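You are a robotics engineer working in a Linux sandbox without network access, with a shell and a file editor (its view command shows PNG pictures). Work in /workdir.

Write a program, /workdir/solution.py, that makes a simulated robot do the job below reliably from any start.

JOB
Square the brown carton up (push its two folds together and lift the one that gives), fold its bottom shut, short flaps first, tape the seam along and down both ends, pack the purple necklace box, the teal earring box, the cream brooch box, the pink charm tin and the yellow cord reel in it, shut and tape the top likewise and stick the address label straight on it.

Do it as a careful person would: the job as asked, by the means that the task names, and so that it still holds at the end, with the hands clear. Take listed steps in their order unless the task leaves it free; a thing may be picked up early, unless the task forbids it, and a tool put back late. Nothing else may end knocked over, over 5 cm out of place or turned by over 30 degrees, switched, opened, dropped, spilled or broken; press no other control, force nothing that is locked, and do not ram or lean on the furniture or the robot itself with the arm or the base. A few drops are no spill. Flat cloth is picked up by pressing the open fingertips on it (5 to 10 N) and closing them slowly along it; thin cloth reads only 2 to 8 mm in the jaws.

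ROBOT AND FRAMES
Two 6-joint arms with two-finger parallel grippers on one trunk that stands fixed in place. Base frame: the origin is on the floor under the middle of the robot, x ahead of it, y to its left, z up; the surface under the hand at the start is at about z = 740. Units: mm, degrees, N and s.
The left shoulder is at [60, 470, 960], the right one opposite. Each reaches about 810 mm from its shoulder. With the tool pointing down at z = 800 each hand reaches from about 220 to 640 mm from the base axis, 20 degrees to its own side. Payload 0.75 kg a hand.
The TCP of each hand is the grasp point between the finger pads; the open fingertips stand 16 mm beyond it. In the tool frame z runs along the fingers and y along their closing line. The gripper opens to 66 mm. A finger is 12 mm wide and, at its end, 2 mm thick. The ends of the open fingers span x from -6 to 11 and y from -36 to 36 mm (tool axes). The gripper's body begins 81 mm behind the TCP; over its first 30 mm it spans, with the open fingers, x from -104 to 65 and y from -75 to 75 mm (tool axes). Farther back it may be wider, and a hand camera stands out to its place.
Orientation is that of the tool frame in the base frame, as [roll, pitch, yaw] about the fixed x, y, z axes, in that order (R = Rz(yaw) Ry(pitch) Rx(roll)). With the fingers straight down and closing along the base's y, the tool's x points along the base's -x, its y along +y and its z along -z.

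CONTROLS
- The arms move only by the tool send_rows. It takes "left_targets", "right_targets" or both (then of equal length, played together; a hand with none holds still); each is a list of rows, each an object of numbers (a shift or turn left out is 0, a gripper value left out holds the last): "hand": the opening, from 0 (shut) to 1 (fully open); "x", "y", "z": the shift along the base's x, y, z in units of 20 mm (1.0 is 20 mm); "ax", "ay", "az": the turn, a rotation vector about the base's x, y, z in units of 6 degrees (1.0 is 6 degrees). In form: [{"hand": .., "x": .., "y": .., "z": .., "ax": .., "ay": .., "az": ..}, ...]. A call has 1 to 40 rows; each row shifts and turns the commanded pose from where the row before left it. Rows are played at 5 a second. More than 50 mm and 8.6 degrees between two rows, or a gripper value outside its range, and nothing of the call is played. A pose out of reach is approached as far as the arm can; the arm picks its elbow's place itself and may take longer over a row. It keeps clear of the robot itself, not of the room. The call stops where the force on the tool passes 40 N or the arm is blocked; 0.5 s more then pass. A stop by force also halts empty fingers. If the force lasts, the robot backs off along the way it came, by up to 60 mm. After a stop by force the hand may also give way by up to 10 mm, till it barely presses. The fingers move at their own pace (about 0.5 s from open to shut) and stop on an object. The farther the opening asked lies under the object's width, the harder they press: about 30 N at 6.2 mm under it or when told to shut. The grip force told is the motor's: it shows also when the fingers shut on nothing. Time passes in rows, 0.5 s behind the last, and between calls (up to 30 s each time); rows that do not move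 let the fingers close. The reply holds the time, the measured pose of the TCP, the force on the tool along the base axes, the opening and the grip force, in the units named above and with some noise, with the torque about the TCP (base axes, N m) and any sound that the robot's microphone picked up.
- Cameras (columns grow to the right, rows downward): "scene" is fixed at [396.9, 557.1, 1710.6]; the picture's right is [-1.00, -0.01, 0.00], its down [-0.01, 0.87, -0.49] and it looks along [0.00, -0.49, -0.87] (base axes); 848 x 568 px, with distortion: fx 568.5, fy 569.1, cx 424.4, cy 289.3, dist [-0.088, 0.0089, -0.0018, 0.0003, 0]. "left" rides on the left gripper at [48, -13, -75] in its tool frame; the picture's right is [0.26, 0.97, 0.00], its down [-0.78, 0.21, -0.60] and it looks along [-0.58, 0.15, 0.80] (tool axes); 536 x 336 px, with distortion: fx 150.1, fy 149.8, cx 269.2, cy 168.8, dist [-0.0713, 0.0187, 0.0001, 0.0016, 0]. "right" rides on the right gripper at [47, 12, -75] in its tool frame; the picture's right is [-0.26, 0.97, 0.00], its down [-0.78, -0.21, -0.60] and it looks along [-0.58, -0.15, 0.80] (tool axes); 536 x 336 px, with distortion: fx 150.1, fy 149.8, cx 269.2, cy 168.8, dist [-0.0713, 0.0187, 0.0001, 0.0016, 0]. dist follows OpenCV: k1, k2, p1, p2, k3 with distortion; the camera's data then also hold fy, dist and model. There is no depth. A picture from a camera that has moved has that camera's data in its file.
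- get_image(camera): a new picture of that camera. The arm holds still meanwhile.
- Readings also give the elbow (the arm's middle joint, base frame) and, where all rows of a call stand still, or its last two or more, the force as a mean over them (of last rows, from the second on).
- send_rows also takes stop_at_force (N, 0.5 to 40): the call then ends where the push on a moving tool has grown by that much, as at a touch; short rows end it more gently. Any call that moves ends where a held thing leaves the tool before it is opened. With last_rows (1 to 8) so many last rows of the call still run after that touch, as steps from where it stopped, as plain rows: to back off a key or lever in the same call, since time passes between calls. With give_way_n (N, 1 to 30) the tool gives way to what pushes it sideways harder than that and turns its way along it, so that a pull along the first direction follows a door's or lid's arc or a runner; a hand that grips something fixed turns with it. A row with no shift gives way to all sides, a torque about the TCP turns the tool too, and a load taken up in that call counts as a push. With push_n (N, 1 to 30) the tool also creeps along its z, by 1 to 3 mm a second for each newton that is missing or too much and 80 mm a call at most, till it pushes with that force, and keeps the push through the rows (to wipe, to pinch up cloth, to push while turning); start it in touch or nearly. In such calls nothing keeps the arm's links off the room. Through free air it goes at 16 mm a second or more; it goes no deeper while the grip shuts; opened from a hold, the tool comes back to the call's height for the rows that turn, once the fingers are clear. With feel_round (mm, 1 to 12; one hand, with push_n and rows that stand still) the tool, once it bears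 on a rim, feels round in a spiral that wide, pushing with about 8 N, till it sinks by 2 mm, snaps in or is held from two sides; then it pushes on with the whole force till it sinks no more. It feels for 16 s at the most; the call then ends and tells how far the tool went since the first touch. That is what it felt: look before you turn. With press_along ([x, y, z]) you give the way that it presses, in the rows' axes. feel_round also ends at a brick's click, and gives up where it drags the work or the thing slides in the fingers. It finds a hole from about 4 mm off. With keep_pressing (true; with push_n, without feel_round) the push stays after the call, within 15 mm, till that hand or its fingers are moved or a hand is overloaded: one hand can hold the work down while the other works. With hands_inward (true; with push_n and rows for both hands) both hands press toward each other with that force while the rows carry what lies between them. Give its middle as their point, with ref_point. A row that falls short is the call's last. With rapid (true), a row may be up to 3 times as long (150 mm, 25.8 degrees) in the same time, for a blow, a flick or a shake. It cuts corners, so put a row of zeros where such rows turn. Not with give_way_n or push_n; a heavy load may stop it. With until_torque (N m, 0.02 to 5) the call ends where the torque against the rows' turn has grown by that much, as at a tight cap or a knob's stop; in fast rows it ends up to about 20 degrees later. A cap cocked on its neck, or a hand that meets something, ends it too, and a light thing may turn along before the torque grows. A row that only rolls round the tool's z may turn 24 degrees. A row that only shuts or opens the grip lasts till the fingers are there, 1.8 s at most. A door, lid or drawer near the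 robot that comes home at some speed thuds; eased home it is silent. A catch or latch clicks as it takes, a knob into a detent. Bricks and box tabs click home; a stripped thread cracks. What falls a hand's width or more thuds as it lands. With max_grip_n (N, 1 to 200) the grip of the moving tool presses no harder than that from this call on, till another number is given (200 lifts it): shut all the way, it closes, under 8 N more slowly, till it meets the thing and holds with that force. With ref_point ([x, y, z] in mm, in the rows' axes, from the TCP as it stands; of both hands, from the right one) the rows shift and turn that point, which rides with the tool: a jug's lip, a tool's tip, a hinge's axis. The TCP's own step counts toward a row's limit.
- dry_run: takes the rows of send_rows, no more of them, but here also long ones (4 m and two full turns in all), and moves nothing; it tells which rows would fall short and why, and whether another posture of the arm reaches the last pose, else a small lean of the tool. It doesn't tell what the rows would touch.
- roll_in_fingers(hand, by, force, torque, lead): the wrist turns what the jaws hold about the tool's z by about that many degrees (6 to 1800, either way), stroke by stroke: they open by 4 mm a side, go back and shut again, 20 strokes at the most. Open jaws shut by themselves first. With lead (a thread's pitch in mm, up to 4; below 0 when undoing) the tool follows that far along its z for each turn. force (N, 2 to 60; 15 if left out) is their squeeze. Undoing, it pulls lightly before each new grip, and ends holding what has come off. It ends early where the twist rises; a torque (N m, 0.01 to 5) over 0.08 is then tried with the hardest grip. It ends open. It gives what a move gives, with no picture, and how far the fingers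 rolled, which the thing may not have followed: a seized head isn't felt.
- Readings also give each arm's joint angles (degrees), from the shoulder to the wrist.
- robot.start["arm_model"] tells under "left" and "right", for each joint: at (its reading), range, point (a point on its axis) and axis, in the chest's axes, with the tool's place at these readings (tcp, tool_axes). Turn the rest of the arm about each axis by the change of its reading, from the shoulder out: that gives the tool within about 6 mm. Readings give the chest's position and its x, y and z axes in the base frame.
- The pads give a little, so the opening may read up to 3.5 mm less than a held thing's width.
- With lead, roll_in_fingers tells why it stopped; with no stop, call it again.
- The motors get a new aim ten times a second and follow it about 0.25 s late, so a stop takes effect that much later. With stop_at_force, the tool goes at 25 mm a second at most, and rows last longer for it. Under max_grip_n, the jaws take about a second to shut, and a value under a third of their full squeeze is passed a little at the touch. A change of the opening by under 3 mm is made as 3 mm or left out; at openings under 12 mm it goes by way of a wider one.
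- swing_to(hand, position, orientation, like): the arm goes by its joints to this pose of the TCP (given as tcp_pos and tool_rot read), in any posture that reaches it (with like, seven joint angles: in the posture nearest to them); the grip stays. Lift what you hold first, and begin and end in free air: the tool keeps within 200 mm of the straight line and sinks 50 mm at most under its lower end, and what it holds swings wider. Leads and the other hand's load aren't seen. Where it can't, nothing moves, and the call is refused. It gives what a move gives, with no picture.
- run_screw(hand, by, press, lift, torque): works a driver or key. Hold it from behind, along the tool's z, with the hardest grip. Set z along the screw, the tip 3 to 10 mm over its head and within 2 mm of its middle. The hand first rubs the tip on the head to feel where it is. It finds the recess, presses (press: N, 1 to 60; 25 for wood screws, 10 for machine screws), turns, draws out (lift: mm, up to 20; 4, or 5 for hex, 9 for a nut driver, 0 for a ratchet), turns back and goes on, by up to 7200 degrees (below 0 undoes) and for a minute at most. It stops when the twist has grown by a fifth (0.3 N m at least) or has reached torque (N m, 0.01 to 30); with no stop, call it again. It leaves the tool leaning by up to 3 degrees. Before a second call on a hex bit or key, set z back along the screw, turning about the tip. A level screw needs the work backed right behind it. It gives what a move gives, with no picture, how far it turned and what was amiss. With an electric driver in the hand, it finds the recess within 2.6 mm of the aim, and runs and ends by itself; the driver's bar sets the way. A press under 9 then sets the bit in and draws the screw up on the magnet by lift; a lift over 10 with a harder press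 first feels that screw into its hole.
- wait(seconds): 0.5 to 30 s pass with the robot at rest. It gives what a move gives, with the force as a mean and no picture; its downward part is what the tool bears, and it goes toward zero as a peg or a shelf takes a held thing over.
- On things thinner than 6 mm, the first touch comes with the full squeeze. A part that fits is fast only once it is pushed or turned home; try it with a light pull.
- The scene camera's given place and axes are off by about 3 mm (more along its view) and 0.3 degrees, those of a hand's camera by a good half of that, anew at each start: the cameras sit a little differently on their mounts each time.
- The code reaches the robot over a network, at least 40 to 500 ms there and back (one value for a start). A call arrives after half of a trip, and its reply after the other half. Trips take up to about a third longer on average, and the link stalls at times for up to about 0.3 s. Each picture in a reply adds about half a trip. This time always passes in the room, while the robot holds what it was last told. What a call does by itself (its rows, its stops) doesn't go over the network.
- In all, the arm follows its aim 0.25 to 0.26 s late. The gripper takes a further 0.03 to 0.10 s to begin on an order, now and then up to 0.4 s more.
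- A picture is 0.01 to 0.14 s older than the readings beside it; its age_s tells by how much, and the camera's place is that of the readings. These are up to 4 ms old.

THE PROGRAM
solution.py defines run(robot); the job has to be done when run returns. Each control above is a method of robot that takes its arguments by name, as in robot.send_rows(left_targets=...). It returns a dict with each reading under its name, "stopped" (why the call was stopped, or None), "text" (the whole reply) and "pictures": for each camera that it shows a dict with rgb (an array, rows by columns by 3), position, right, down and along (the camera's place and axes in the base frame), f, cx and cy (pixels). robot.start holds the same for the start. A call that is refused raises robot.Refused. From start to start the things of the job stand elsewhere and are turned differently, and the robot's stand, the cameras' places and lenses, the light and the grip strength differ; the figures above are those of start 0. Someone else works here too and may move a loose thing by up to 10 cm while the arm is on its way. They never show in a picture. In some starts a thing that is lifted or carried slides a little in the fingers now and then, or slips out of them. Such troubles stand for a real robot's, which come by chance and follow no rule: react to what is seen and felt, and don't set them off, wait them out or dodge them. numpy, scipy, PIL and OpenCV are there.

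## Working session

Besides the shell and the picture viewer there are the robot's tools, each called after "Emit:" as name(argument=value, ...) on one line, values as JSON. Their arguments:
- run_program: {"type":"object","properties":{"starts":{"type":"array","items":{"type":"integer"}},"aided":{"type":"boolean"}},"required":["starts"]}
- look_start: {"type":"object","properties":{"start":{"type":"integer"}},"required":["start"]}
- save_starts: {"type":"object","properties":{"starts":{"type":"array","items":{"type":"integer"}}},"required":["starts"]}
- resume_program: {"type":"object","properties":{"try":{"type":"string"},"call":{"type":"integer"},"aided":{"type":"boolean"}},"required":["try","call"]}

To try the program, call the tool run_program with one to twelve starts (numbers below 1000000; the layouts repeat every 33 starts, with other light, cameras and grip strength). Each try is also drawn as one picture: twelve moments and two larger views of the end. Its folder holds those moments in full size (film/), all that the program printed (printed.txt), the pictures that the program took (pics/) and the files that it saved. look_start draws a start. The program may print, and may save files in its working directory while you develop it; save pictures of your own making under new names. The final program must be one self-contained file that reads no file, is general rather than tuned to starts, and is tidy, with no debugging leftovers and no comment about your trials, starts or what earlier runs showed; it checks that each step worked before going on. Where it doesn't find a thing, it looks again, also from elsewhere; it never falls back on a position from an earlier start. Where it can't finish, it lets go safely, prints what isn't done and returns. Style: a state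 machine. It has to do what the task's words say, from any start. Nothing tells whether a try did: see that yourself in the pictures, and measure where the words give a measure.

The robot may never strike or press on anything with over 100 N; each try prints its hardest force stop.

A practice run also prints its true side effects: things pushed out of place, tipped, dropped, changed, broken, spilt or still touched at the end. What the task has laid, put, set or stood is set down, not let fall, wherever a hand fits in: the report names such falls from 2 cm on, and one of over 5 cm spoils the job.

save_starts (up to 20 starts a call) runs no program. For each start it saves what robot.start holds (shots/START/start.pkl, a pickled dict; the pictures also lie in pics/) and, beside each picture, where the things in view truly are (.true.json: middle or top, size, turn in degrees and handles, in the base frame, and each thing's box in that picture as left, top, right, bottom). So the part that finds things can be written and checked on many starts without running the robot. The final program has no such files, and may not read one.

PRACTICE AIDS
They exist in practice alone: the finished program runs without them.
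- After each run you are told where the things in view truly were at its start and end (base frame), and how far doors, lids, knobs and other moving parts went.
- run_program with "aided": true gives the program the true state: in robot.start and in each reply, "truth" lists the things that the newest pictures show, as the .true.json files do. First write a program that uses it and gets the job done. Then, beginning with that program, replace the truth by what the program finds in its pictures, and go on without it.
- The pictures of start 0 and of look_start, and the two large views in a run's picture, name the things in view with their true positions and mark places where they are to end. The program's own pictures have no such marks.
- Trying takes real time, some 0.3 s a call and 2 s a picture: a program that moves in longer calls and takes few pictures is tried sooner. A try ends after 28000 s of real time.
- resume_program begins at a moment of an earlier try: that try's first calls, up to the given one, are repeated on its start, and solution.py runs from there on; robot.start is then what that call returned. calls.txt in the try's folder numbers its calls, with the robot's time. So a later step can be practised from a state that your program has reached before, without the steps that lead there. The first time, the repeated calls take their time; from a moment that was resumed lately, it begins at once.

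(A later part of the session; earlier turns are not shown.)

```bash
cd /workdir/src; wc -l *.py; cat geom.py bodies.py
```

```text
  231 arms.py
  133 bodies.py
   34 camtools.py
  135 dev.py
  104 dev0.py
  172 geom.py
  374 job.py
   51 mock.py
  173 room.py
   62 vision0.py
   98 ways.py
 1567 total
import collections
import math
import re
import numpy as np
import cv2
from scipy.spatial.transform import Rotation

X, Y, Z = np.eye(3)


def vec(*a):
    return np.array(a, float)


def unit(v):
    v = np.asarray(v, float)
    return v / np.linalg.norm(v)


def sind(a):
    return math.sin(math.radians(a))


def cosd(a):
    return math.cos(math.radians(a))


def wrap(a, period=360.0):
    return (a + period / 2) % period - period / 2


def heading(v):
    return math.degrees(math.atan2(v[1], v[0]))


def from_rotvec(v):
    """Rotation matrix of a rotation vector given in degrees."""
    return cv2.Rodrigues(np.radians(np.asarray(v, float)))[0]


def to_rotvec(R):
    return np.degrees(Rotation.from_matrix(R).as_rotvec())


def rot(axis, deg):
    return from_rotvec(unit(axis) * deg)


def pose(p=(0, 0, 0), R=None):
    T = np.eye(4)
    T[:3, 3] = p
    if R is not None:
        T[:3, :3] = R
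    return T


def inv(T):
    return pose(-T[:3, :3].T @ T[:3, 3], T[:3, :3].T)


def apply(T, p):
    return np.asarray(p, float) @ T[:3, :3].T + T[:3, 3]


def shifted(T, d):
    return pose(T[:3, 3] + d, T[:3, :3])


def turn_about(point, axis, deg):
    """The motion that turns space about a line."""
    R = rot(axis, deg)
    point = np.asarray(point, float)
    return pose(point - R @ point, R)


def aim(z, x=None, y=None):
    """Tool axes with the fingers along z and the tool's x (or y) as near as can be to the one given."""
    z = unit(z)
    if y is None:
        y = unit(np.cross(z, x))
    else:
        y = unit(np.asarray(y, float) - z * np.dot(y, z))
    return np.column_stack([np.cross(y, z), y, z])


def leaning(toward, deg):
    """The way that fingers point when the hand above them leans so far to one side."""
    return -Z * cosd(deg) - unit(np.asarray(toward) * [1, 1, 0]) * sind(deg)


def place(local, p, R):
    """The pose with these axes that has one of its own points at p."""
    return pose(np.asarray(p, float) - R @ np.asarray(local, float), R)


def gap(A, B):
    """Distance and angle between two poses."""
    return np.linalg.norm(B[:3, 3] - A[:3, 3]), np.linalg.norm(to_rotvec(B[:3, :3] @ A[:3, :3].T))


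def blend(A, B, s):
    R = from_rotvec(s * to_rotvec(B[:3, :3] @ A[:3, :3].T)) @ A[:3, :3]
    return pose(A[:3, 3] + s * (B[:3, 3] - A[:3, 3]), R)


# ---------------------------------------------------------------- arm kinematics

SIDE = {"left": 1.0, "right": -1.0}
JOINT_LO = vec(-175, -104, 2, -175, -105, -175)
JOINT_HI = vec(175, 70, 178, 175, 126, 175)
UPPER, FORE, HAND = math.hypot(60, 300), 300.0, 200.0
UPPER_LEAN = math.degrees(math.atan2(60, 300))
TOOL_AT_ZERO = np.array([[0, 0, 1], [0, 1, 0], [-1, 0, 0]], float)


def shoulder(side):
    return vec(60, 470 * SIDE[side], 960)


def turns(axis, deg):
    """Rotation matrices about x, y or z (0, 1, 2) for an array of angles."""
    a = np.radians(deg)
    i, j = (axis + 1) % 3, (axis + 2) % 3
    R = np.zeros(np.shape(a) + (3, 3))
    R[..., axis, axis] = 1
    R[..., i, i] = R[..., j, j] = np.cos(a)
    R[..., j, i] = np.sin(a)
    R[..., i, j] = -R[..., j, i]
    return R


def forward(side, q):
    """Tool pose, elbow and wrist for six joint angles, or for many rows of them."""
    m = -SIDE[side]
    R = turns(2, m * q[..., 0]) @ turns(1, q[..., 1])
    elbow = shoulder(side) + R @ vec(60, 0, 300)
    R = R @ turns(1, q[..., 2] - 90)
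    wrist = elbow + FORE * R[..., 0]
    R = R @ turns(0, m * q[..., 3]) @ turns(1, q[..., 4]) @ turns(0, m * q[..., 5])
    T = np.zeros(q.shape[:-1] + (4, 4))
    T[..., :3, :3], T[..., :3, 3], T[..., 3, 3] = R @ TOOL_AT_ZERO, wrist + HAND * R[..., 0], 1
    return T, elbow, wrist


def inverse(side, T):
    """Joint angles for a tool pose, with the elbow up and the wrist bent forward; None if out of reach."""
    m = -SIDE[side]
    w = T[:3, 3] - HAND * T[:3, 2] - shoulder(side)
    d = np.linalg.norm(w)
    if not 60 < d < UPPER + FORE:
        return None
    yaw = heading(w)
    lift = math.degrees(math.acos((UPPER ** 2 + d * d - FORE ** 2) / (2 * UPPER * d)))
    inner = math.degrees(math.acos((UPPER ** 2 + FORE ** 2 - d * d) / (2 * UPPER * FORE)))
    q1 = 90 - math.degrees(math.asin(w[2] / d)) - lift - UPPER_LEAN
    q2 = 180 - inner + UPPER_LEAN
    M = (rot(Z, yaw) @ rot(Y, q1 + q2 - 90)).T @ T[:3, :3] @ TOOL_AT_ZERO.T
    b = math.degrees(math.acos(np.clip(M[0, 0], -1, 1)))
    a = math.degrees(math.atan2(M[1, 0], -M[2, 0]))
    c = math.degrees(math.atan2(M[0, 1], M[0, 2]))
    return vec(m * yaw, q1, q2, m * a, b, m * c)


def jacobian(side, q):
    """Tool twist (mm, degrees) for one degree of each joint."""
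    m = -SIDE[side]
    T, elbow, wrist = forward(side, q)
    pitch = rot(Z, m * q[0]) @ Y
    fore = unit(wrist - elbow)
    axes = [m * Z, pitch, pitch, m * fore, rot(fore, m * q[3]) @ pitch, m * T[:3, 2]]
    points = [shoulder(side), shoulder(side), elbow, wrist, wrist, wrist]
    return np.array([np.r_[np.radians(np.cross(a, T[:3, 3] - p)), a] for a, p in zip(axes, points)]).T
from geom import *

# ---------------------------------------------------------------- shapes

TABLE = 740.0
CARD, LENGTH, WIDTH, HEIGHT, FLAP = 3.5, 220.0, 150.0, 101.0, 76.5
WALLS = ("front", "left", "back", "right")
SHORT, LONG = ("left", "right"), ("front", "back")
BOTTOM, TOP = -1, 1
OPEN = 66.0
TIP = vec(0, 0, 16)


class Box:
    """A block, or a drum round its z axis: its middle and axes, and its size."""

    def __init__(self, T, size, name="", drum=False):
        self.T, self.half, self.name, self.drum = T, np.asarray(size, float) / 2, name, drum

    def moved(self, T, name=None):
        return Box(T @ self.T, 2 * self.half, self.name if name is None else name, self.drum)

    def distance(self, P):
        local = (P - self.T[:3, 3]) @ self.T[:3, :3]
        if self.drum:
            d = np.stack([np.hypot(local[..., 0], local[..., 1]), np.abs(local[..., 2])], -1) - self.half[1:]
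        else:
            d = np.abs(local) - self.half
        return np.sqrt((np.maximum(d, 0) ** 2).sum(-1)) + np.minimum(d.max(-1), 0)

    def frame(self, step=12.0):
        """Points along its edges."""
        if self.drum:
            a = np.linspace(0, 2 * np.pi, math.ceil(2 * np.pi * self.half[0] / step), endpoint=False)
            P = np.vstack([np.column_stack([np.cos(a), np.sin(a), np.full(len(a), z)]) for z in (-1, 0, 1)]) * self.half
        else:
            axes = [np.linspace(-h, h, math.ceil(2 * h / step) + 1) for h in self.half]
            P = np.stack(np.meshgrid(*axes), -1).reshape(-1, 3)
            P = P[(np.abs(P) > self.half - 1e-6).sum(1) >= 2]
        return apply(self.T, P)


def block(x, y, z, T=np.eye(4), name="", drum=False):
    """A box between limits along the axes of a frame."""
    limits = np.array([x, y, z], float)
    return Box(T @ pose(limits.mean(1)), limits[:, 1] - limits[:, 0], name, drum)


def beam(a, b, width):
    return Box(pose((a + b) / 2, aim(b - a, x=vec(0.1, 0.2, 1))), (width, width, np.linalg.norm(b - a)), drum=True)


class Thing:
    """A rigid thing: its pose, and its parts in its own frame."""

    def __init__(self, name, T, parts):
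        self.name, self.T, self.parts = name, T, parts

    def boxes(self):
        return [part.moved(self.T, self.name) for part in self.parts]


ROLLER, ROLLER_RADIUS = vec(141.5, -50, 0), 11.5
SHAPES = {
    "necklace box": [Box(np.eye(4), (125, 50, 28))],
    "earring box": [Box(np.eye(4), (52, 46, 32))],
    "brooch box": [Box(np.eye(4), (56, 50, 30))],
    "charm tin": [Box(np.eye(4), (48, 48, 35), drum=True)],
    "cord reel": [Box(np.eye(4), (46, 46, 36), drum=True)],
    "board": [Box(np.eye(4), (190, 300, 11))],
    "gun": [block((-153, -22), (-28, -6), (-15, 15)), block((-14.5, 91.5), (-44, 62), (-25, 29), drum=True),
            block((129.5, 153.5), (-62, -38), (-28, 28), drum=True), block((85, 140), (-52, -22), (-29, 27)),
            block((-30, 90), (-45, 20), (-29, -25))],
    "feeder": [block((-33, 85), (-60, 60), (-75, 0))],
    "label": [Box(np.eye(4), (114, 76, 0.2))],
}
GOODS = tuple(SHAPES)[:5]


class Carton:
    """The carton: x runs along it to the left wall, y to the back wall and z to its top."""

    name = "carton"

    def __init__(self, T, corner=2.0, flaps=None):
        self.T, self.corner = T, corner
        self.flaps = dict(flaps or {(end, wall): 0.0 for end in (BOTTOM, TOP) for wall in WALLS})

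    def copy(self, T=None, corner=None):
        return Carton(self.T if T is None else T, self.corner if corner is None else corner, self.flaps)

    @staticmethod
    def span(wall):
        return (LENGTH, HEIGHT) if wall in LONG else (WIDTH, HEIGHT - 2 * CARD)

    def wall(self, wall):
        """The middle of a wall: y points out of the carton and z to its top."""
        across = vec(-cosd(self.corner), sind(self.corner), 0)
        sign = 1 if wall in ("left", "back") else -1
        out, middle = (Y, across * WIDTH / 2) if wall in LONG else (np.cross(across, Z), X * LENGTH / 2)
        return self.T @ pose(sign * (middle + out * CARD / 2), aim(Z, y=sign * out))

    def facing(self, way, among=WALLS):
        """The wall whose outside looks most nearly that way."""
        return max(among, key=lambda wall: self.wall(wall)[:3, 1] @ way)

    def flap(self, end, wall, angle=None):
        """The middle of a flap's crease: y points out of its outer face and z to its free edge."""
        angle = self.flaps[end, wall] if angle is None else angle
        return self.wall(wall) @ pose(end * Z * self.span(wall)[1] / 2, aim(end * Z, y=Y) @ rot(X, angle))

    def boxes(self):
        out = [Box(self.wall(w), (self.span(w)[0], CARD, self.span(w)[1]), f"carton {w} wall") for w in WALLS]
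        return out + [Box(self.flap(e, w) @ pose(Z * FLAP / 2), (self.span(w)[0] - 2 * CARD, CARD, FLAP),
                          f"carton {w} {'top' if e == TOP else 'bottom'} flap") for e, w in self.flaps]


FINGER_SLICES = [[z] + [np.interp(z, (-72, -36, 16), size) for size in ((-27, -27, -4), (23, 23, 9), (5, 3, 0), (26, 24, 2))]
                 for z in (16, 10, 3, -4, -12, -22, -36, -48, -60, -72)]
FINGER = np.array([[x, y, z] for z, x0, x1, y0, y1 in FINGER_SLICES for x in (x0, x1) for y in (y0, y1)])
PALM = [block((-35, 25), (-75, 75), (-108, -72)), block((40, 60), (-23, 23), (-88, -65)),
        block((-40, 28), (-32, 32), (-165, -108)), block((-25, 25), (-35, 35), (-222, -165)),
        block((-21, 21), (-22, 22), (-33, 0), pose((-82.5, 0, -102), rot(Y, 25))), block((-75, -35), (-22, 22), (-140, -105))]
PALM_POINTS = np.vstack([box.frame(16) for box in PALM])


def fingers(opening):
    return np.vstack([(FINGER + [0, opening / 2, 0]) * [1, s, 1] for s in (1, -1)])


def finger_boxes(opening):
    return [block((x0, x1), sorted((s * opening / 2, s * (opening / 2 + thick))), z)
            for s in (1, -1) for x0, x1, thick, z in ((-27, 23, 25, (-72, -20)), (-17, 17, 14, (-20, 0)), (-9, 12, 7, (0, 16)))]
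```

```bash
cd /workdir/src; cat arms.py room.py ways.py
```

```text
from bodies import *

# ---------------------------------------------------------------- arms

FRICTION = vec(0.15, 0.42, 0.05, 0.15, 0.22, 0.2)      # degrees by which a moving joint trails its aim
LOAD_FRICTION = vec(0, 0.09, 0.13, 0, 0, 0)            # and per N m of its load
SAG = vec(0, 0.16, 0.12, 0.45, 0.3, 0)                 # degrees per N m of gravity
GIVE = vec(0.355, 0.16, 0.12, 0.55, 0.3, 3.0)           # degrees per N m that the tool puts on its work


class Trouble(Exception):
    """A step did not work."""


def gravity(side, q):
    """Rough torque (N m) that the arm's own weight puts on each joint."""
    T, elbow, wrist = forward(side, q)
    axes = jacobian(side, q)[3:].T
    s = shoulder(side)
    masses = [((s + elbow) / 2, 0.8, 1), ((elbow + wrist) / 2, 0.9, 2), (wrist + T[:3, 2] * 90 - T[:3, 0] * 15, 0.9, 5)]
    return np.array([sum(axes[j] @ np.cross((c - p) / 1000, -9.81 * m * Z) for c, m, last in masses if j <= last)
                     for j, p in enumerate([s, s, elbow, wrist, wrist, wrist])])


class Arm:
    """One arm: turns true poses of the tool into commands, and its readings into true poses."""

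    def __init__(self, side, reply):
        self.side = side
        self.offsets = np.zeros(6)
        self.mount = np.eye(4)
        self.read(reply)
        self.opening = OPEN
        self.drift = np.zeros(6)
        self.push = np.zeros(3)
        self.command = forward(side, self.q - SAG * gravity(side, self.q))[0]
        self.aimed = self.q.copy()
        self.lost = False
        self.load, self.hold, self.weight = None, None, 0.0

    def read(self, reply):
        s = self.side
        self.raw = pose(reply[s + "_tcp_pos"], Rotation.from_euler("xyz", reply[s + "_tool_rot"], degrees=True).as_matrix())
        self.q = np.delete(np.array(reply[s + "_joint angles"], float), 2)
        self.force = np.array(reply.get(s + "_mean force", reply[s + "_force"]), float)
        self.torque = np.array(reply[s + "_torque"], float)
        self.jaws = reply[s + "_finger_gap"]
        self.squeeze = reply[s + "_gripper_force"]

    def true(self, q):
        return forward(self.side, q + self.offsets)[0] @ self.mount

    @property
    def at(self):
        """Where the tool truly is."""
        return self.true(self.q) @ inv(forward(self.side, self.q)[0]) @ self.raw

    @property
    def goal(self):
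        """Where the tool was last sent."""
        return self.true(self.aimed)

    def solve(self, T):
        """Joint readings that put the tool at a true pose; None if it is out of reach."""
        q = inverse(self.side, T @ inv(self.mount))
        if q is None:
            return None
        q -= self.offsets
        return q if np.all(q > JOINT_LO + [1, 1, 12, 1, 1, 1]) and np.all(q < JOINT_HI - 1.5) else None

    def plan(self, run, lag=1.0):
        """Commands for a run of joint readings and pushes, with friction and sag allowed for."""
        out, last, drift = [], self.aimed, self.drift
        for q, push in run:
            drift = np.clip(drift + (q - last) / 0.2, -1, 1)
            g = gravity(self.side, q)
            lead = lag * drift * (FRICTION + LOAD_FRICTION * np.abs(g)) - SAG * g
            lead += GIVE * np.degrees((push + self.weight * Z) @ jacobian(self.side, q)[:3]) / 1000
            out.append((forward(self.side, q + lead)[0], q, drift, push))
            last = q
        return out

    def halted(self, way, reason):
        """A touch leaves the command on its way, as far as the tool got; other stops make it the measured pose."""
        if "measured one" in reason:
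            self.command = self.raw.copy()
        else:
            fine = [blend(A, B, s) for A, B in zip(way, way[1:]) for s in np.linspace(0, 1, 8)]
            lead = way[0][:3, 3] - forward(self.side, self.aimed)[0][:3, 3]
            ahead = unit(way[-1][:3, 3] - way[0][:3, 3] + 1e-9)
            here = shifted(self.raw, lead - ahead * (lead @ ahead))
            self.command = min(fine, key=lambda T: np.dot(gap(T, here), (1, 0.5)))
        self.aimed = self.q.copy()
        self.push = np.zeros(3)
        self.lost = True

    def resync(self):
        """In free air, what the tool is off its aim tells how far the robot's command has strayed."""
        aimed = forward(self.side, self.aimed)[0]
        self.command = pose(self.command[:3, 3] + self.raw[:3, 3] - aimed[:3, 3],
                            self.command[:3, :3] @ aimed[:3, :3].T @ self.raw[:3, :3])
        self.aimed = self.q.copy()
        self.lost = False


class Hands:
    """Moves one or both arms along true poses."""

    def __init__(self, robot):
        self.robot = robot
        self.reply = robot.start
        self.arm = {side: Arm(side, robot.start) for side in SIDE}
        self.heard = collections.Counter()

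    def call(self, name, **arguments):
        reply = getattr(self.robot, name)(**arguments)
        if "t" in reply:
            self.reply = reply
            for arm in self.arm.values():
                arm.read(reply)
            self.heard.update(re.findall(r"\w+", " ".join(re.findall(r"heard: (.*)", reply["text"]))))
        return reply

    def play(self, joints, jaws, lag=1.0, **options):
        """Plays runs of joint readings. Gives the reason if the robot stopped."""
        plans = {s: self.arm[s].plan(run, lag) for s, run in joints.items()}
        steps = {s: [] for s in plans}
        last = {s: self.arm[s].command for s in plans}
        for i in range(len(next(iter(plans.values())))):
            n = max(max(d / 48, a / 8.4) for d, a in (gap(last[s], plans[s][i][0]) for s in plans))
            n = max(1, math.ceil(n))
            for s in plans:
                steps[s] += [(blend(last[s], plans[s][i][0], (k + 1) / n),) + plans[s][i][1:] for k in range(n)]
                last[s] = plans[s][i][0]
        for s, opening in jaws.items():
            self.arm[s].opening = opening
        count = len(next(iter(steps.values())))
        size = math.ceil(count / math.ceil(count / 40))
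        for i in range(0, count, size):
            ways = {s: [self.arm[s].command] + [step[0] for step in steps[s][i:i + size]] for s in steps}
            rows = {s + "_targets": [self.row(A, B, jaws.get(s)) for A, B in zip(w, w[1:])] for s, w in ways.items()}
            reply = self.call("send_rows", **rows, **options)
            for s in steps:
                arm = self.arm[s]
                if reply["stopped"]:
                    arm.halted(ways[s], reply["stopped"])
                else:
                    arm.command, arm.aimed, arm.drift, arm.push = steps[s][i:i + size][-1]
                    arm.lost |= "push_n" in options or "give_way_n" in options
            if reply["stopped"]:
                return reply["stopped"]
        return None

    @staticmethod
    def row(A, B, opening):
        shift = (B[:3, 3] - A[:3, 3]) / 20
        turn = to_rotvec(B[:3, :3] @ A[:3, :3].T) / 6
        row = dict(zip(("x", "y", "z", "ax", "ay", "az"), (round(float(v), 5) for v in (*shift, *turn))))
        if opening is not None:
            row["hand"] = float(np.clip(opening / OPEN, 0, 1))
        return row

    def move(self, left=None, right=None, step=25.0, turn=7.0, jaws=None, rest=1, push=None, least=1, **options):
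        """Takes the tools straight through true poses, at so many mm and degrees a row."""
        jaws = jaws or {}
        ways = {s: w if isinstance(w, list) else [w] for s, w in (("left", left), ("right", right)) if w is not None}
        here = {s: self.arm[s].goal for s in SIDE if s in {*ways, *jaws, *(push or ())}}
        joints = {s: [self.arm[s].aimed] for s in here}
        for i in range(max([len(w) for w in ways.values()], default=0)):
            there = {s: ways[s][min(i, len(ways[s]) - 1)] if s in ways else here[s] for s in here}
            n = max(least, math.ceil(max(max(d / step, a / turn) for d, a in (gap(here[s], there[s]) for s in here)) - 1e-6))
            for s in here:
                for k in range(n):
                    T = blend(here[s], there[s], (k + 1) / n)
                    q = self.arm[s].solve(T)
                    if q is None:
                        raise Trouble(f"the {s} hand cannot reach {np.round(T[:3, 3])}")
                    joints[s].append(q)
            here = there
        runs = {}
        for s, run in joints.items():
            before = self.arm[s].push
            after = np.asarray((push or {}).get(s, before), float)
            run = run[1:] or run * least
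            run = [(q, before + (after - before) * (k + 1) / len(run)) for k, q in enumerate(run)]
            runs[s] = run + run[-1:] * rest
        return self.play(runs, jaws, **options)

    def spread(self, routes, step):
        """Rows of joint readings, as many for each arm, that lead along routes."""
        runs = {s: [self.arm[s].aimed] for s in routes}
        for s, route in routes.items():
            for q in route:
                last = runs[s][-1]
                n = math.ceil(max(gap(forward(s, last)[0], forward(s, q)[0])[0], np.abs(q - last).max() * 5.5) / step)
                runs[s] += list(np.linspace(last, q, n + 1)[1:]) + [q]
        count = max(map(len, runs.values()))
        return {s: (run + run[-1:] * count)[1:count] for s, run in runs.items()}

    def glide(self, runs, jaws):
        return self.play({s: [(q, np.zeros(3)) for q in run] for s, run in runs.items()}, jaws)

    def grip(self, left=None, right=None, rest=3, **options):
        jaws = {s: v for s, v in (("left", left), ("right", right)) if v is not None}
        return self.move(jaws=jaws, rest=rest, **options)

    def free(self, left=None, right=None, within=2.5, **options):
        """A move through free air that ends on the pose."""
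        ways = {s: w if isinstance(w, list) else [w] for s, w in (("left", left), ("right", right)) if w is not None}
        for attempt in range(3):
            stopped = self.move(**ways, **options)
            if stopped:
                return stopped
            ways = {s: w[-1:] for s, w in ways.items() if gap(self.arm[s].at, w[-1])[0] > within or self.arm[s].lost}
            if not ways or attempt == 2:
                return None
            for s in ways:
                self.arm[s].resync()

    def touch(self, way, most, left=None, right=None, **options):
        """From these poses the hands feel their way on, by so many mm at most. Tells whether all met something."""
        starts = {s: T for s, T in (("left", left), ("right", right)) if T is not None}
        self.move(**starts, step=6, **options)
        trail = {s: (self.arm[s].goal[:3, 3] - self.arm[s].at[:3, 3]) @ way for s in starts}
        for depth in np.arange(3, most + 1, 3):
            self.move(**{s: shifted(starts[s], way * depth) for s in trail}, rest=1)
            trail = {s: min(before, behind) for s, before in trail.items()
                     if (behind := (self.arm[s].goal[:3, 3] - self.arm[s].at[:3, 3]) @ way) < min(before, 1.5) + 3.5}
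            if not trail:
                return True
        return False
from arms import *

# ---------------------------------------------------------------- room

FURNITURE = [block((235, 1000), (-700, 540), (600, TABLE), name="table"),
             block((-500, 180), (-600, 600), (600, 833), name="platform"),
             block((0, 1000), (-1000, -700), (600, 1800), name="wall"),
             block((660, 1000), (-330, 250), (600, 790), name="easel"),
             block((0, 400), (-330, 250), (-100, 0), pose((665, 0, TABLE), rot(Y, -50)), "easel")]
LEVER = vec(8, 7, 6, 2.5, 3.5, 1.5)        # about how many mm of the hand's way one degree of each joint makes
ROAMING = np.array([[-110, -70, 25, -165, 10, -168], [110, 68, 165, 165, 118, 168]], float)
REACH = 590.0


def other(side):
    return "left" if side == "right" else "right"


def body(arm, q=None):
    """An arm with what it holds, as boxes."""
    q = arm.aimed if q is None else q
    _, elbow, wrist = forward(arm.side, q + arm.offsets)
    parts = PALM + finger_boxes(arm.opening) + [part.moved(arm.hold) for part in (arm.load.parts if arm.load else ())]
    T = arm.true(q)
    return [part.moved(T, "hand") for part in parts] + [beam(shoulder(arm.side), elbow, 100), beam(elbow, wrist, 70)]


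def off_line(P, a, b):
    """How far points (rows, points, 3) lie from one line piece for each row."""
    a, d = a[:, None], (b - a)[:, None]
    s = np.clip(((P - a) * d).sum(-1) / (d * d).sum(-1), 0, 1)
    return np.linalg.norm(P - a - s[..., None] * d, axis=-1).min(1)


class Room:
    """What stands where, and how the arms get past it."""

    def __init__(self, arms):
        self.arm = arms
        self.things = {}

    def boxes(self, but=()):
        held = [arm.load for arm in self.arm.values()]
        out = FURNITURE + [box for thing in self.things.values() if not any(thing is load for load in held) for box in thing.boxes()]
        return [box for box in out if not any(word in box.name for word in but)]

    def clearance(self, side, Q, boxes, opening=None, most=60.0):
        """For rows of joint readings, how near the arm comes to some boxes, and the hand to its own arm."""
        arm = self.arm[side]
        T, elbow, wrist = forward(side, np.atleast_2d(Q) + arm.offsets)
        T = T @ arm.mount
        local = [fingers(arm.opening if opening is None else opening), PALM_POINTS]
        local = np.vstack(local + [apply(arm.hold, part.frame()) for part in (arm.load.parts if arm.load else ())])
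        P = local @ T[:, :3, :3].transpose(0, 2, 1) + T[:, None, :3, 3]
        middle = P.mean(1)
        radius = np.linalg.norm(local - local.mean(0), axis=1).max()
        limbs = np.concatenate([np.linspace(elbow, wrist, 9, axis=1), np.linspace(shoulder(side), elbow, 7, axis=1)[:, 3:]], 1)
        outer = P[:, local[:, 2] > -150]
        base = np.tile(shoulder(side), (len(T), 1))
        out = np.minimum.reduce([np.full(len(T), most), 2 * (off_line(outer, elbow, wrist) - 25),
                                 off_line(outer, base, elbow) - 50, off_line(P, base, base - Z * 120) - 75])
        for box in boxes:
            near = box.distance(middle) < radius + out
            if near.any():
                out[near] = np.minimum(out[near], box.distance(P[near]).min(1))
            out = np.minimum(out, box.distance(limbs).min(1) - 40)
        return out

    def ease(self, side, Q):
        """How far, in about mm, joint readings are from the ends of the arm's range."""
        Q = np.atleast_2d(Q)
        reach = np.linalg.norm(forward(side, Q + self.arm[side].offsets)[2] - shoulder(side), axis=1)
        return min((REACH - reach.max()) / 2, (JOINT_HI - 3 - Q).min(), (Q - JOINT_LO - 3).min(), Q[:, 4].min() - 8)

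    def rate(self, ways, but=(), opening=None, boxes=None):
        """The least room that one or both hands have along lists of poses; very low if they cannot follow them."""
        runs = {side: [self.arm[side].solve(T) for T in way] for side, way in ways.items()}
        if any(q is None for run in runs.values() for q in run):
            return -1000.0
        runs = {side: np.array(run) for side, run in runs.items()}
        if any(np.abs(np.diff(run, axis=0)).max(initial=0) > 150 for run in runs.values()):
            return -500.0
        boxes = self.boxes(but) if boxes is None else boxes
        least = min(min(self.ease(side, run), self.clearance(side, run, boxes, opening).min()) for side, run in runs.items())
        if len(runs) == 2:
            for left, right in zip(runs["left"], runs["right"]):
                least = min(least, self.clearance("left", left, body(self.arm["right"], right), opening)[0] / 2)
        return least

    def route(self, side, goal, boxes, margin=22.0):
        """Joint readings that lead to a goal past some boxes."""
        start = self.arm[side].aimed
        ends = np.array([start, goal])
        room = self.clearance(side, ends, boxes) - 2

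        def clear(a, b):
            Q = np.linspace(a, b, 2 + int(np.linalg.norm((b - a) * LEVER) / 16))
            need = np.minimum(margin, (room + 0.12 * np.linalg.norm((Q[:, None] - ends) * LEVER, axis=2)).min(1))
            return all(np.all(self.clearance(side, Q[k::4], boxes, most=margin) >= need[k::4]) for k in (1, 3, 0, 2) if k < len(Q))

        if clear(start, goal):
            return [goal]
        rng = np.random.default_rng(1)
        trees = [[[start]], [[goal]]]
        for attempt in range(1500):
            grown, met = trees[attempt % 2], trees[1 - attempt % 2]
            spread = 80 + min(attempt, 300)
            aimed = start + rng.random() * (goal - start) + rng.normal(size=6) * spread / LEVER / 1.5 - vec(0, 8, 0, 0, 0, 0)
            aimed = np.clip(aimed, *ROAMING)
            branch = min(grown, key=lambda path: np.linalg.norm((path[-1] - aimed) * LEVER))
            q = branch[-1] + (aimed - branch[-1]) * min(1, 220 / (np.linalg.norm((aimed - branch[-1]) * LEVER) + 1e-6))
            if self.ease(side, q) < 0 or not clear(branch[-1], q):
                continue
            grown.append(branch + [q])
            link = min(met, key=lambda path: np.linalg.norm((path[-1] - q) * LEVER))
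            if clear(q, link[-1]):
                path = grown[-1] + link[::-1]
                return self.shorten(path[::-1] if attempt % 2 else path, clear)[1:]
        raise Trouble(f"the {side} arm finds no clear way")

    @staticmethod
    def shorten(path, clear):
        out, i = path[:1], 0
        while i < len(path) - 1:
            i = next(k for k in range(len(path) - 1, i, -1) if k == i + 1 or clear(path[i], path[k]))
            out.append(path[i])
        for share in (0.5, 0.5, 0.3):
            for k in range(1, len(out) - 1):
                q = out[k] + share * ((out[k - 1] + out[k + 1]) / 2 - out[k])
                if clear(out[k - 1], q) and clear(q, out[k + 1]):
                    out[k] = q
        return out

    def space(self, boxes, but=()):
        """How near some boxes come to the loose things in the room."""
        P = np.vstack([box.frame() for box in boxes])
        return min(box.distance(P).min() for box in self.boxes(("table",) + tuple(but)))


class Mover(Hands):
    """Hands that know the room."""

    def __init__(self, robot):
        super().__init__(robot)
        self.room = Room(self.arm)

    def travel(self, left=None, right=None, jaws=None, but=(), step=45.0):
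        """Takes one or both hands through free air to a pose."""
        goals = {side: self.arm[side].solve(T) for side, T in (("left", left), ("right", right)) if T is not None}
        if any(q is None for q in goals.values()):
            raise Trouble("a hand cannot reach its place")
        for side, opening in (jaws or {}).items():
            self.arm[side].opening = opening
        room, boxes = self.room, self.room.boxes(but)
        for attempt in range(3):
            order = sorted(goals, key=lambda s: -room.clearance(s, goals[s], body(self.arm[other(s)]))[0])
            routes, at = {}, {side: arm.aimed for side, arm in self.arm.items()}
            for side in order:
                routes[side] = room.route(side, goals[side], boxes + body(self.arm[other(side)], at[other(side)]))
                at[side] = goals[side]
            runs = self.spread(routes, step)
            together = len(runs) == 2 and all(room.clearance("left", a, body(self.arm["right"], b))[0] > 45
                                              for a, b in zip(runs["left"], runs["right"]))
            batches = [runs] if together else [self.spread({side: routes[side]}, step) for side in order]
            if not any(self.glide(batch, {s: o for s, o in (jaws or {}).items() if s in batch}) for batch in batches):
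                break
        else:
            raise Trouble("an arm is stopped on its way")
        for side in goals:
            if self.arm[side].lost or gap(self.arm[side].at, self.arm[side].goal)[0] > 12:
                T = self.arm[side].goal
                self.arm[side].resync()
                self.free(**{side: T})
from room import *

# ---------------------------------------------------------------- ways of the hands

EDGE = vec(9, 0, 16)            # the edge of the fingertips that hooks under a fold
UPSIDE_DOWN, UPRIGHT = TABLE + HEIGHT / 2 + FLAP - 1, TABLE + HEIGHT / 2 + CARD / 2


def level(v):
    return unit(np.asarray(v) * [1, 1, 0])


def fingertips(p, R):
    return place(TIP, p, R)


def backed(T, by):
    return T @ pose(-Z * by)


def lying(crease, along, corner, roll):
    """The open tube on the crease between its front and right walls, with the front wall raised by roll."""
    x = along * cosd(roll) + Z * sind(roll)
    R = np.column_stack([x, np.cross(np.cross(along, Z), x), np.cross(along, Z)])
    return Carton(pose(crease + R @ (vec(LENGTH - WIDTH * cosd(corner), WIDTH * sind(corner), 0) / 2), R), corner)


def even_roll(corner):
    """The roll at which both folds of a lying tube are level."""
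    return math.degrees(math.atan2(WIDTH * sind(corner), LENGTH + WIDTH * cosd(corner)))


def folds(carton):
    half = vec(LENGTH + WIDTH * cosd(carton.corner), -WIDTH * sind(carton.corner), 0) / 2
    return {side: apply(carton.T, half * SIDE[side]) for side in SIDE}


def hooks(carton, leans, slack, heights=None):
    """Both hands with their fingertips under the folds of a lying tube."""
    along = np.cross(Z, level(carton.T[:3, 2]))
    out = {}
    for (side, p), lean in zip(folds(carton).items(), leans):
        way = along * SIDE[side]
        p = p + way * slack / 2
        p[2] = p[2] if heights is None else heights[side]
        out[side] = place(EDGE, p, aim(leaning(way, lean), x=-way))
    return out


def standing(place, seam, up):
    """The pose of the carton that stands on the table with one end up and its seam at this heading."""
    return pose((*place[:2], UPRIGHT if up == TOP else UPSIDE_DOWN), rot(Z, seam) @ np.diag([1, up, up]))


def seam_frame(carton):
    """The middle of the standing carton's upper face, with x along the seam and away from the robot."""
    x = level(carton.T[:3, 0]) * (1 if carton.T[0, 0] > 0 else -1)
    return pose(carton.T[:3, 3] + Z * (HEIGHT + CARD) / 2, rot(Z, heading(x)))


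def upper(carton):
    return TOP if carton.T[2, 2] > 0 else BOTTOM


def on_flap(carton, wall, angle, radius, R, out=3.0, aside=0.0):
    """Fingertips on the outer face of an upper flap that stands at this angle."""
    return fingertips(apply(carton.flap(upper(carton), wall, angle), (aside, out, radius)), R)


def gun_pose(seam, along, height, slant):
    """The tape gun with its roller over the seam; at a slant of 180 it hangs straight down."""
    x = Z * cosd(slant) + X * sind(slant)
    return seam @ place(ROLLER, (along, 0, height), np.column_stack([x, np.cross(-Y, x), -Y]))


def together(poses):
    """Turns a list of poses for both hands into a list for each hand."""
    return {side: [both[side] for both in poses] for side in poses[0]}


def ends(ways, index):
    return {side: way[index] for side, way in ways.items()}


def lifted(poses, by):
    return {side: shifted(T, Z * by) for side, T in poses.items()}


def best(choices, rate, enough=15.0):
    """The first choice that leaves enough room, or else the one that leaves most."""
    top, winner = -1e9, None
    for choice in choices:
        room = rate(choice)
        if room > top:
            top, winner = room, choice
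        if room >= enough:
            break
    return winner, top
```

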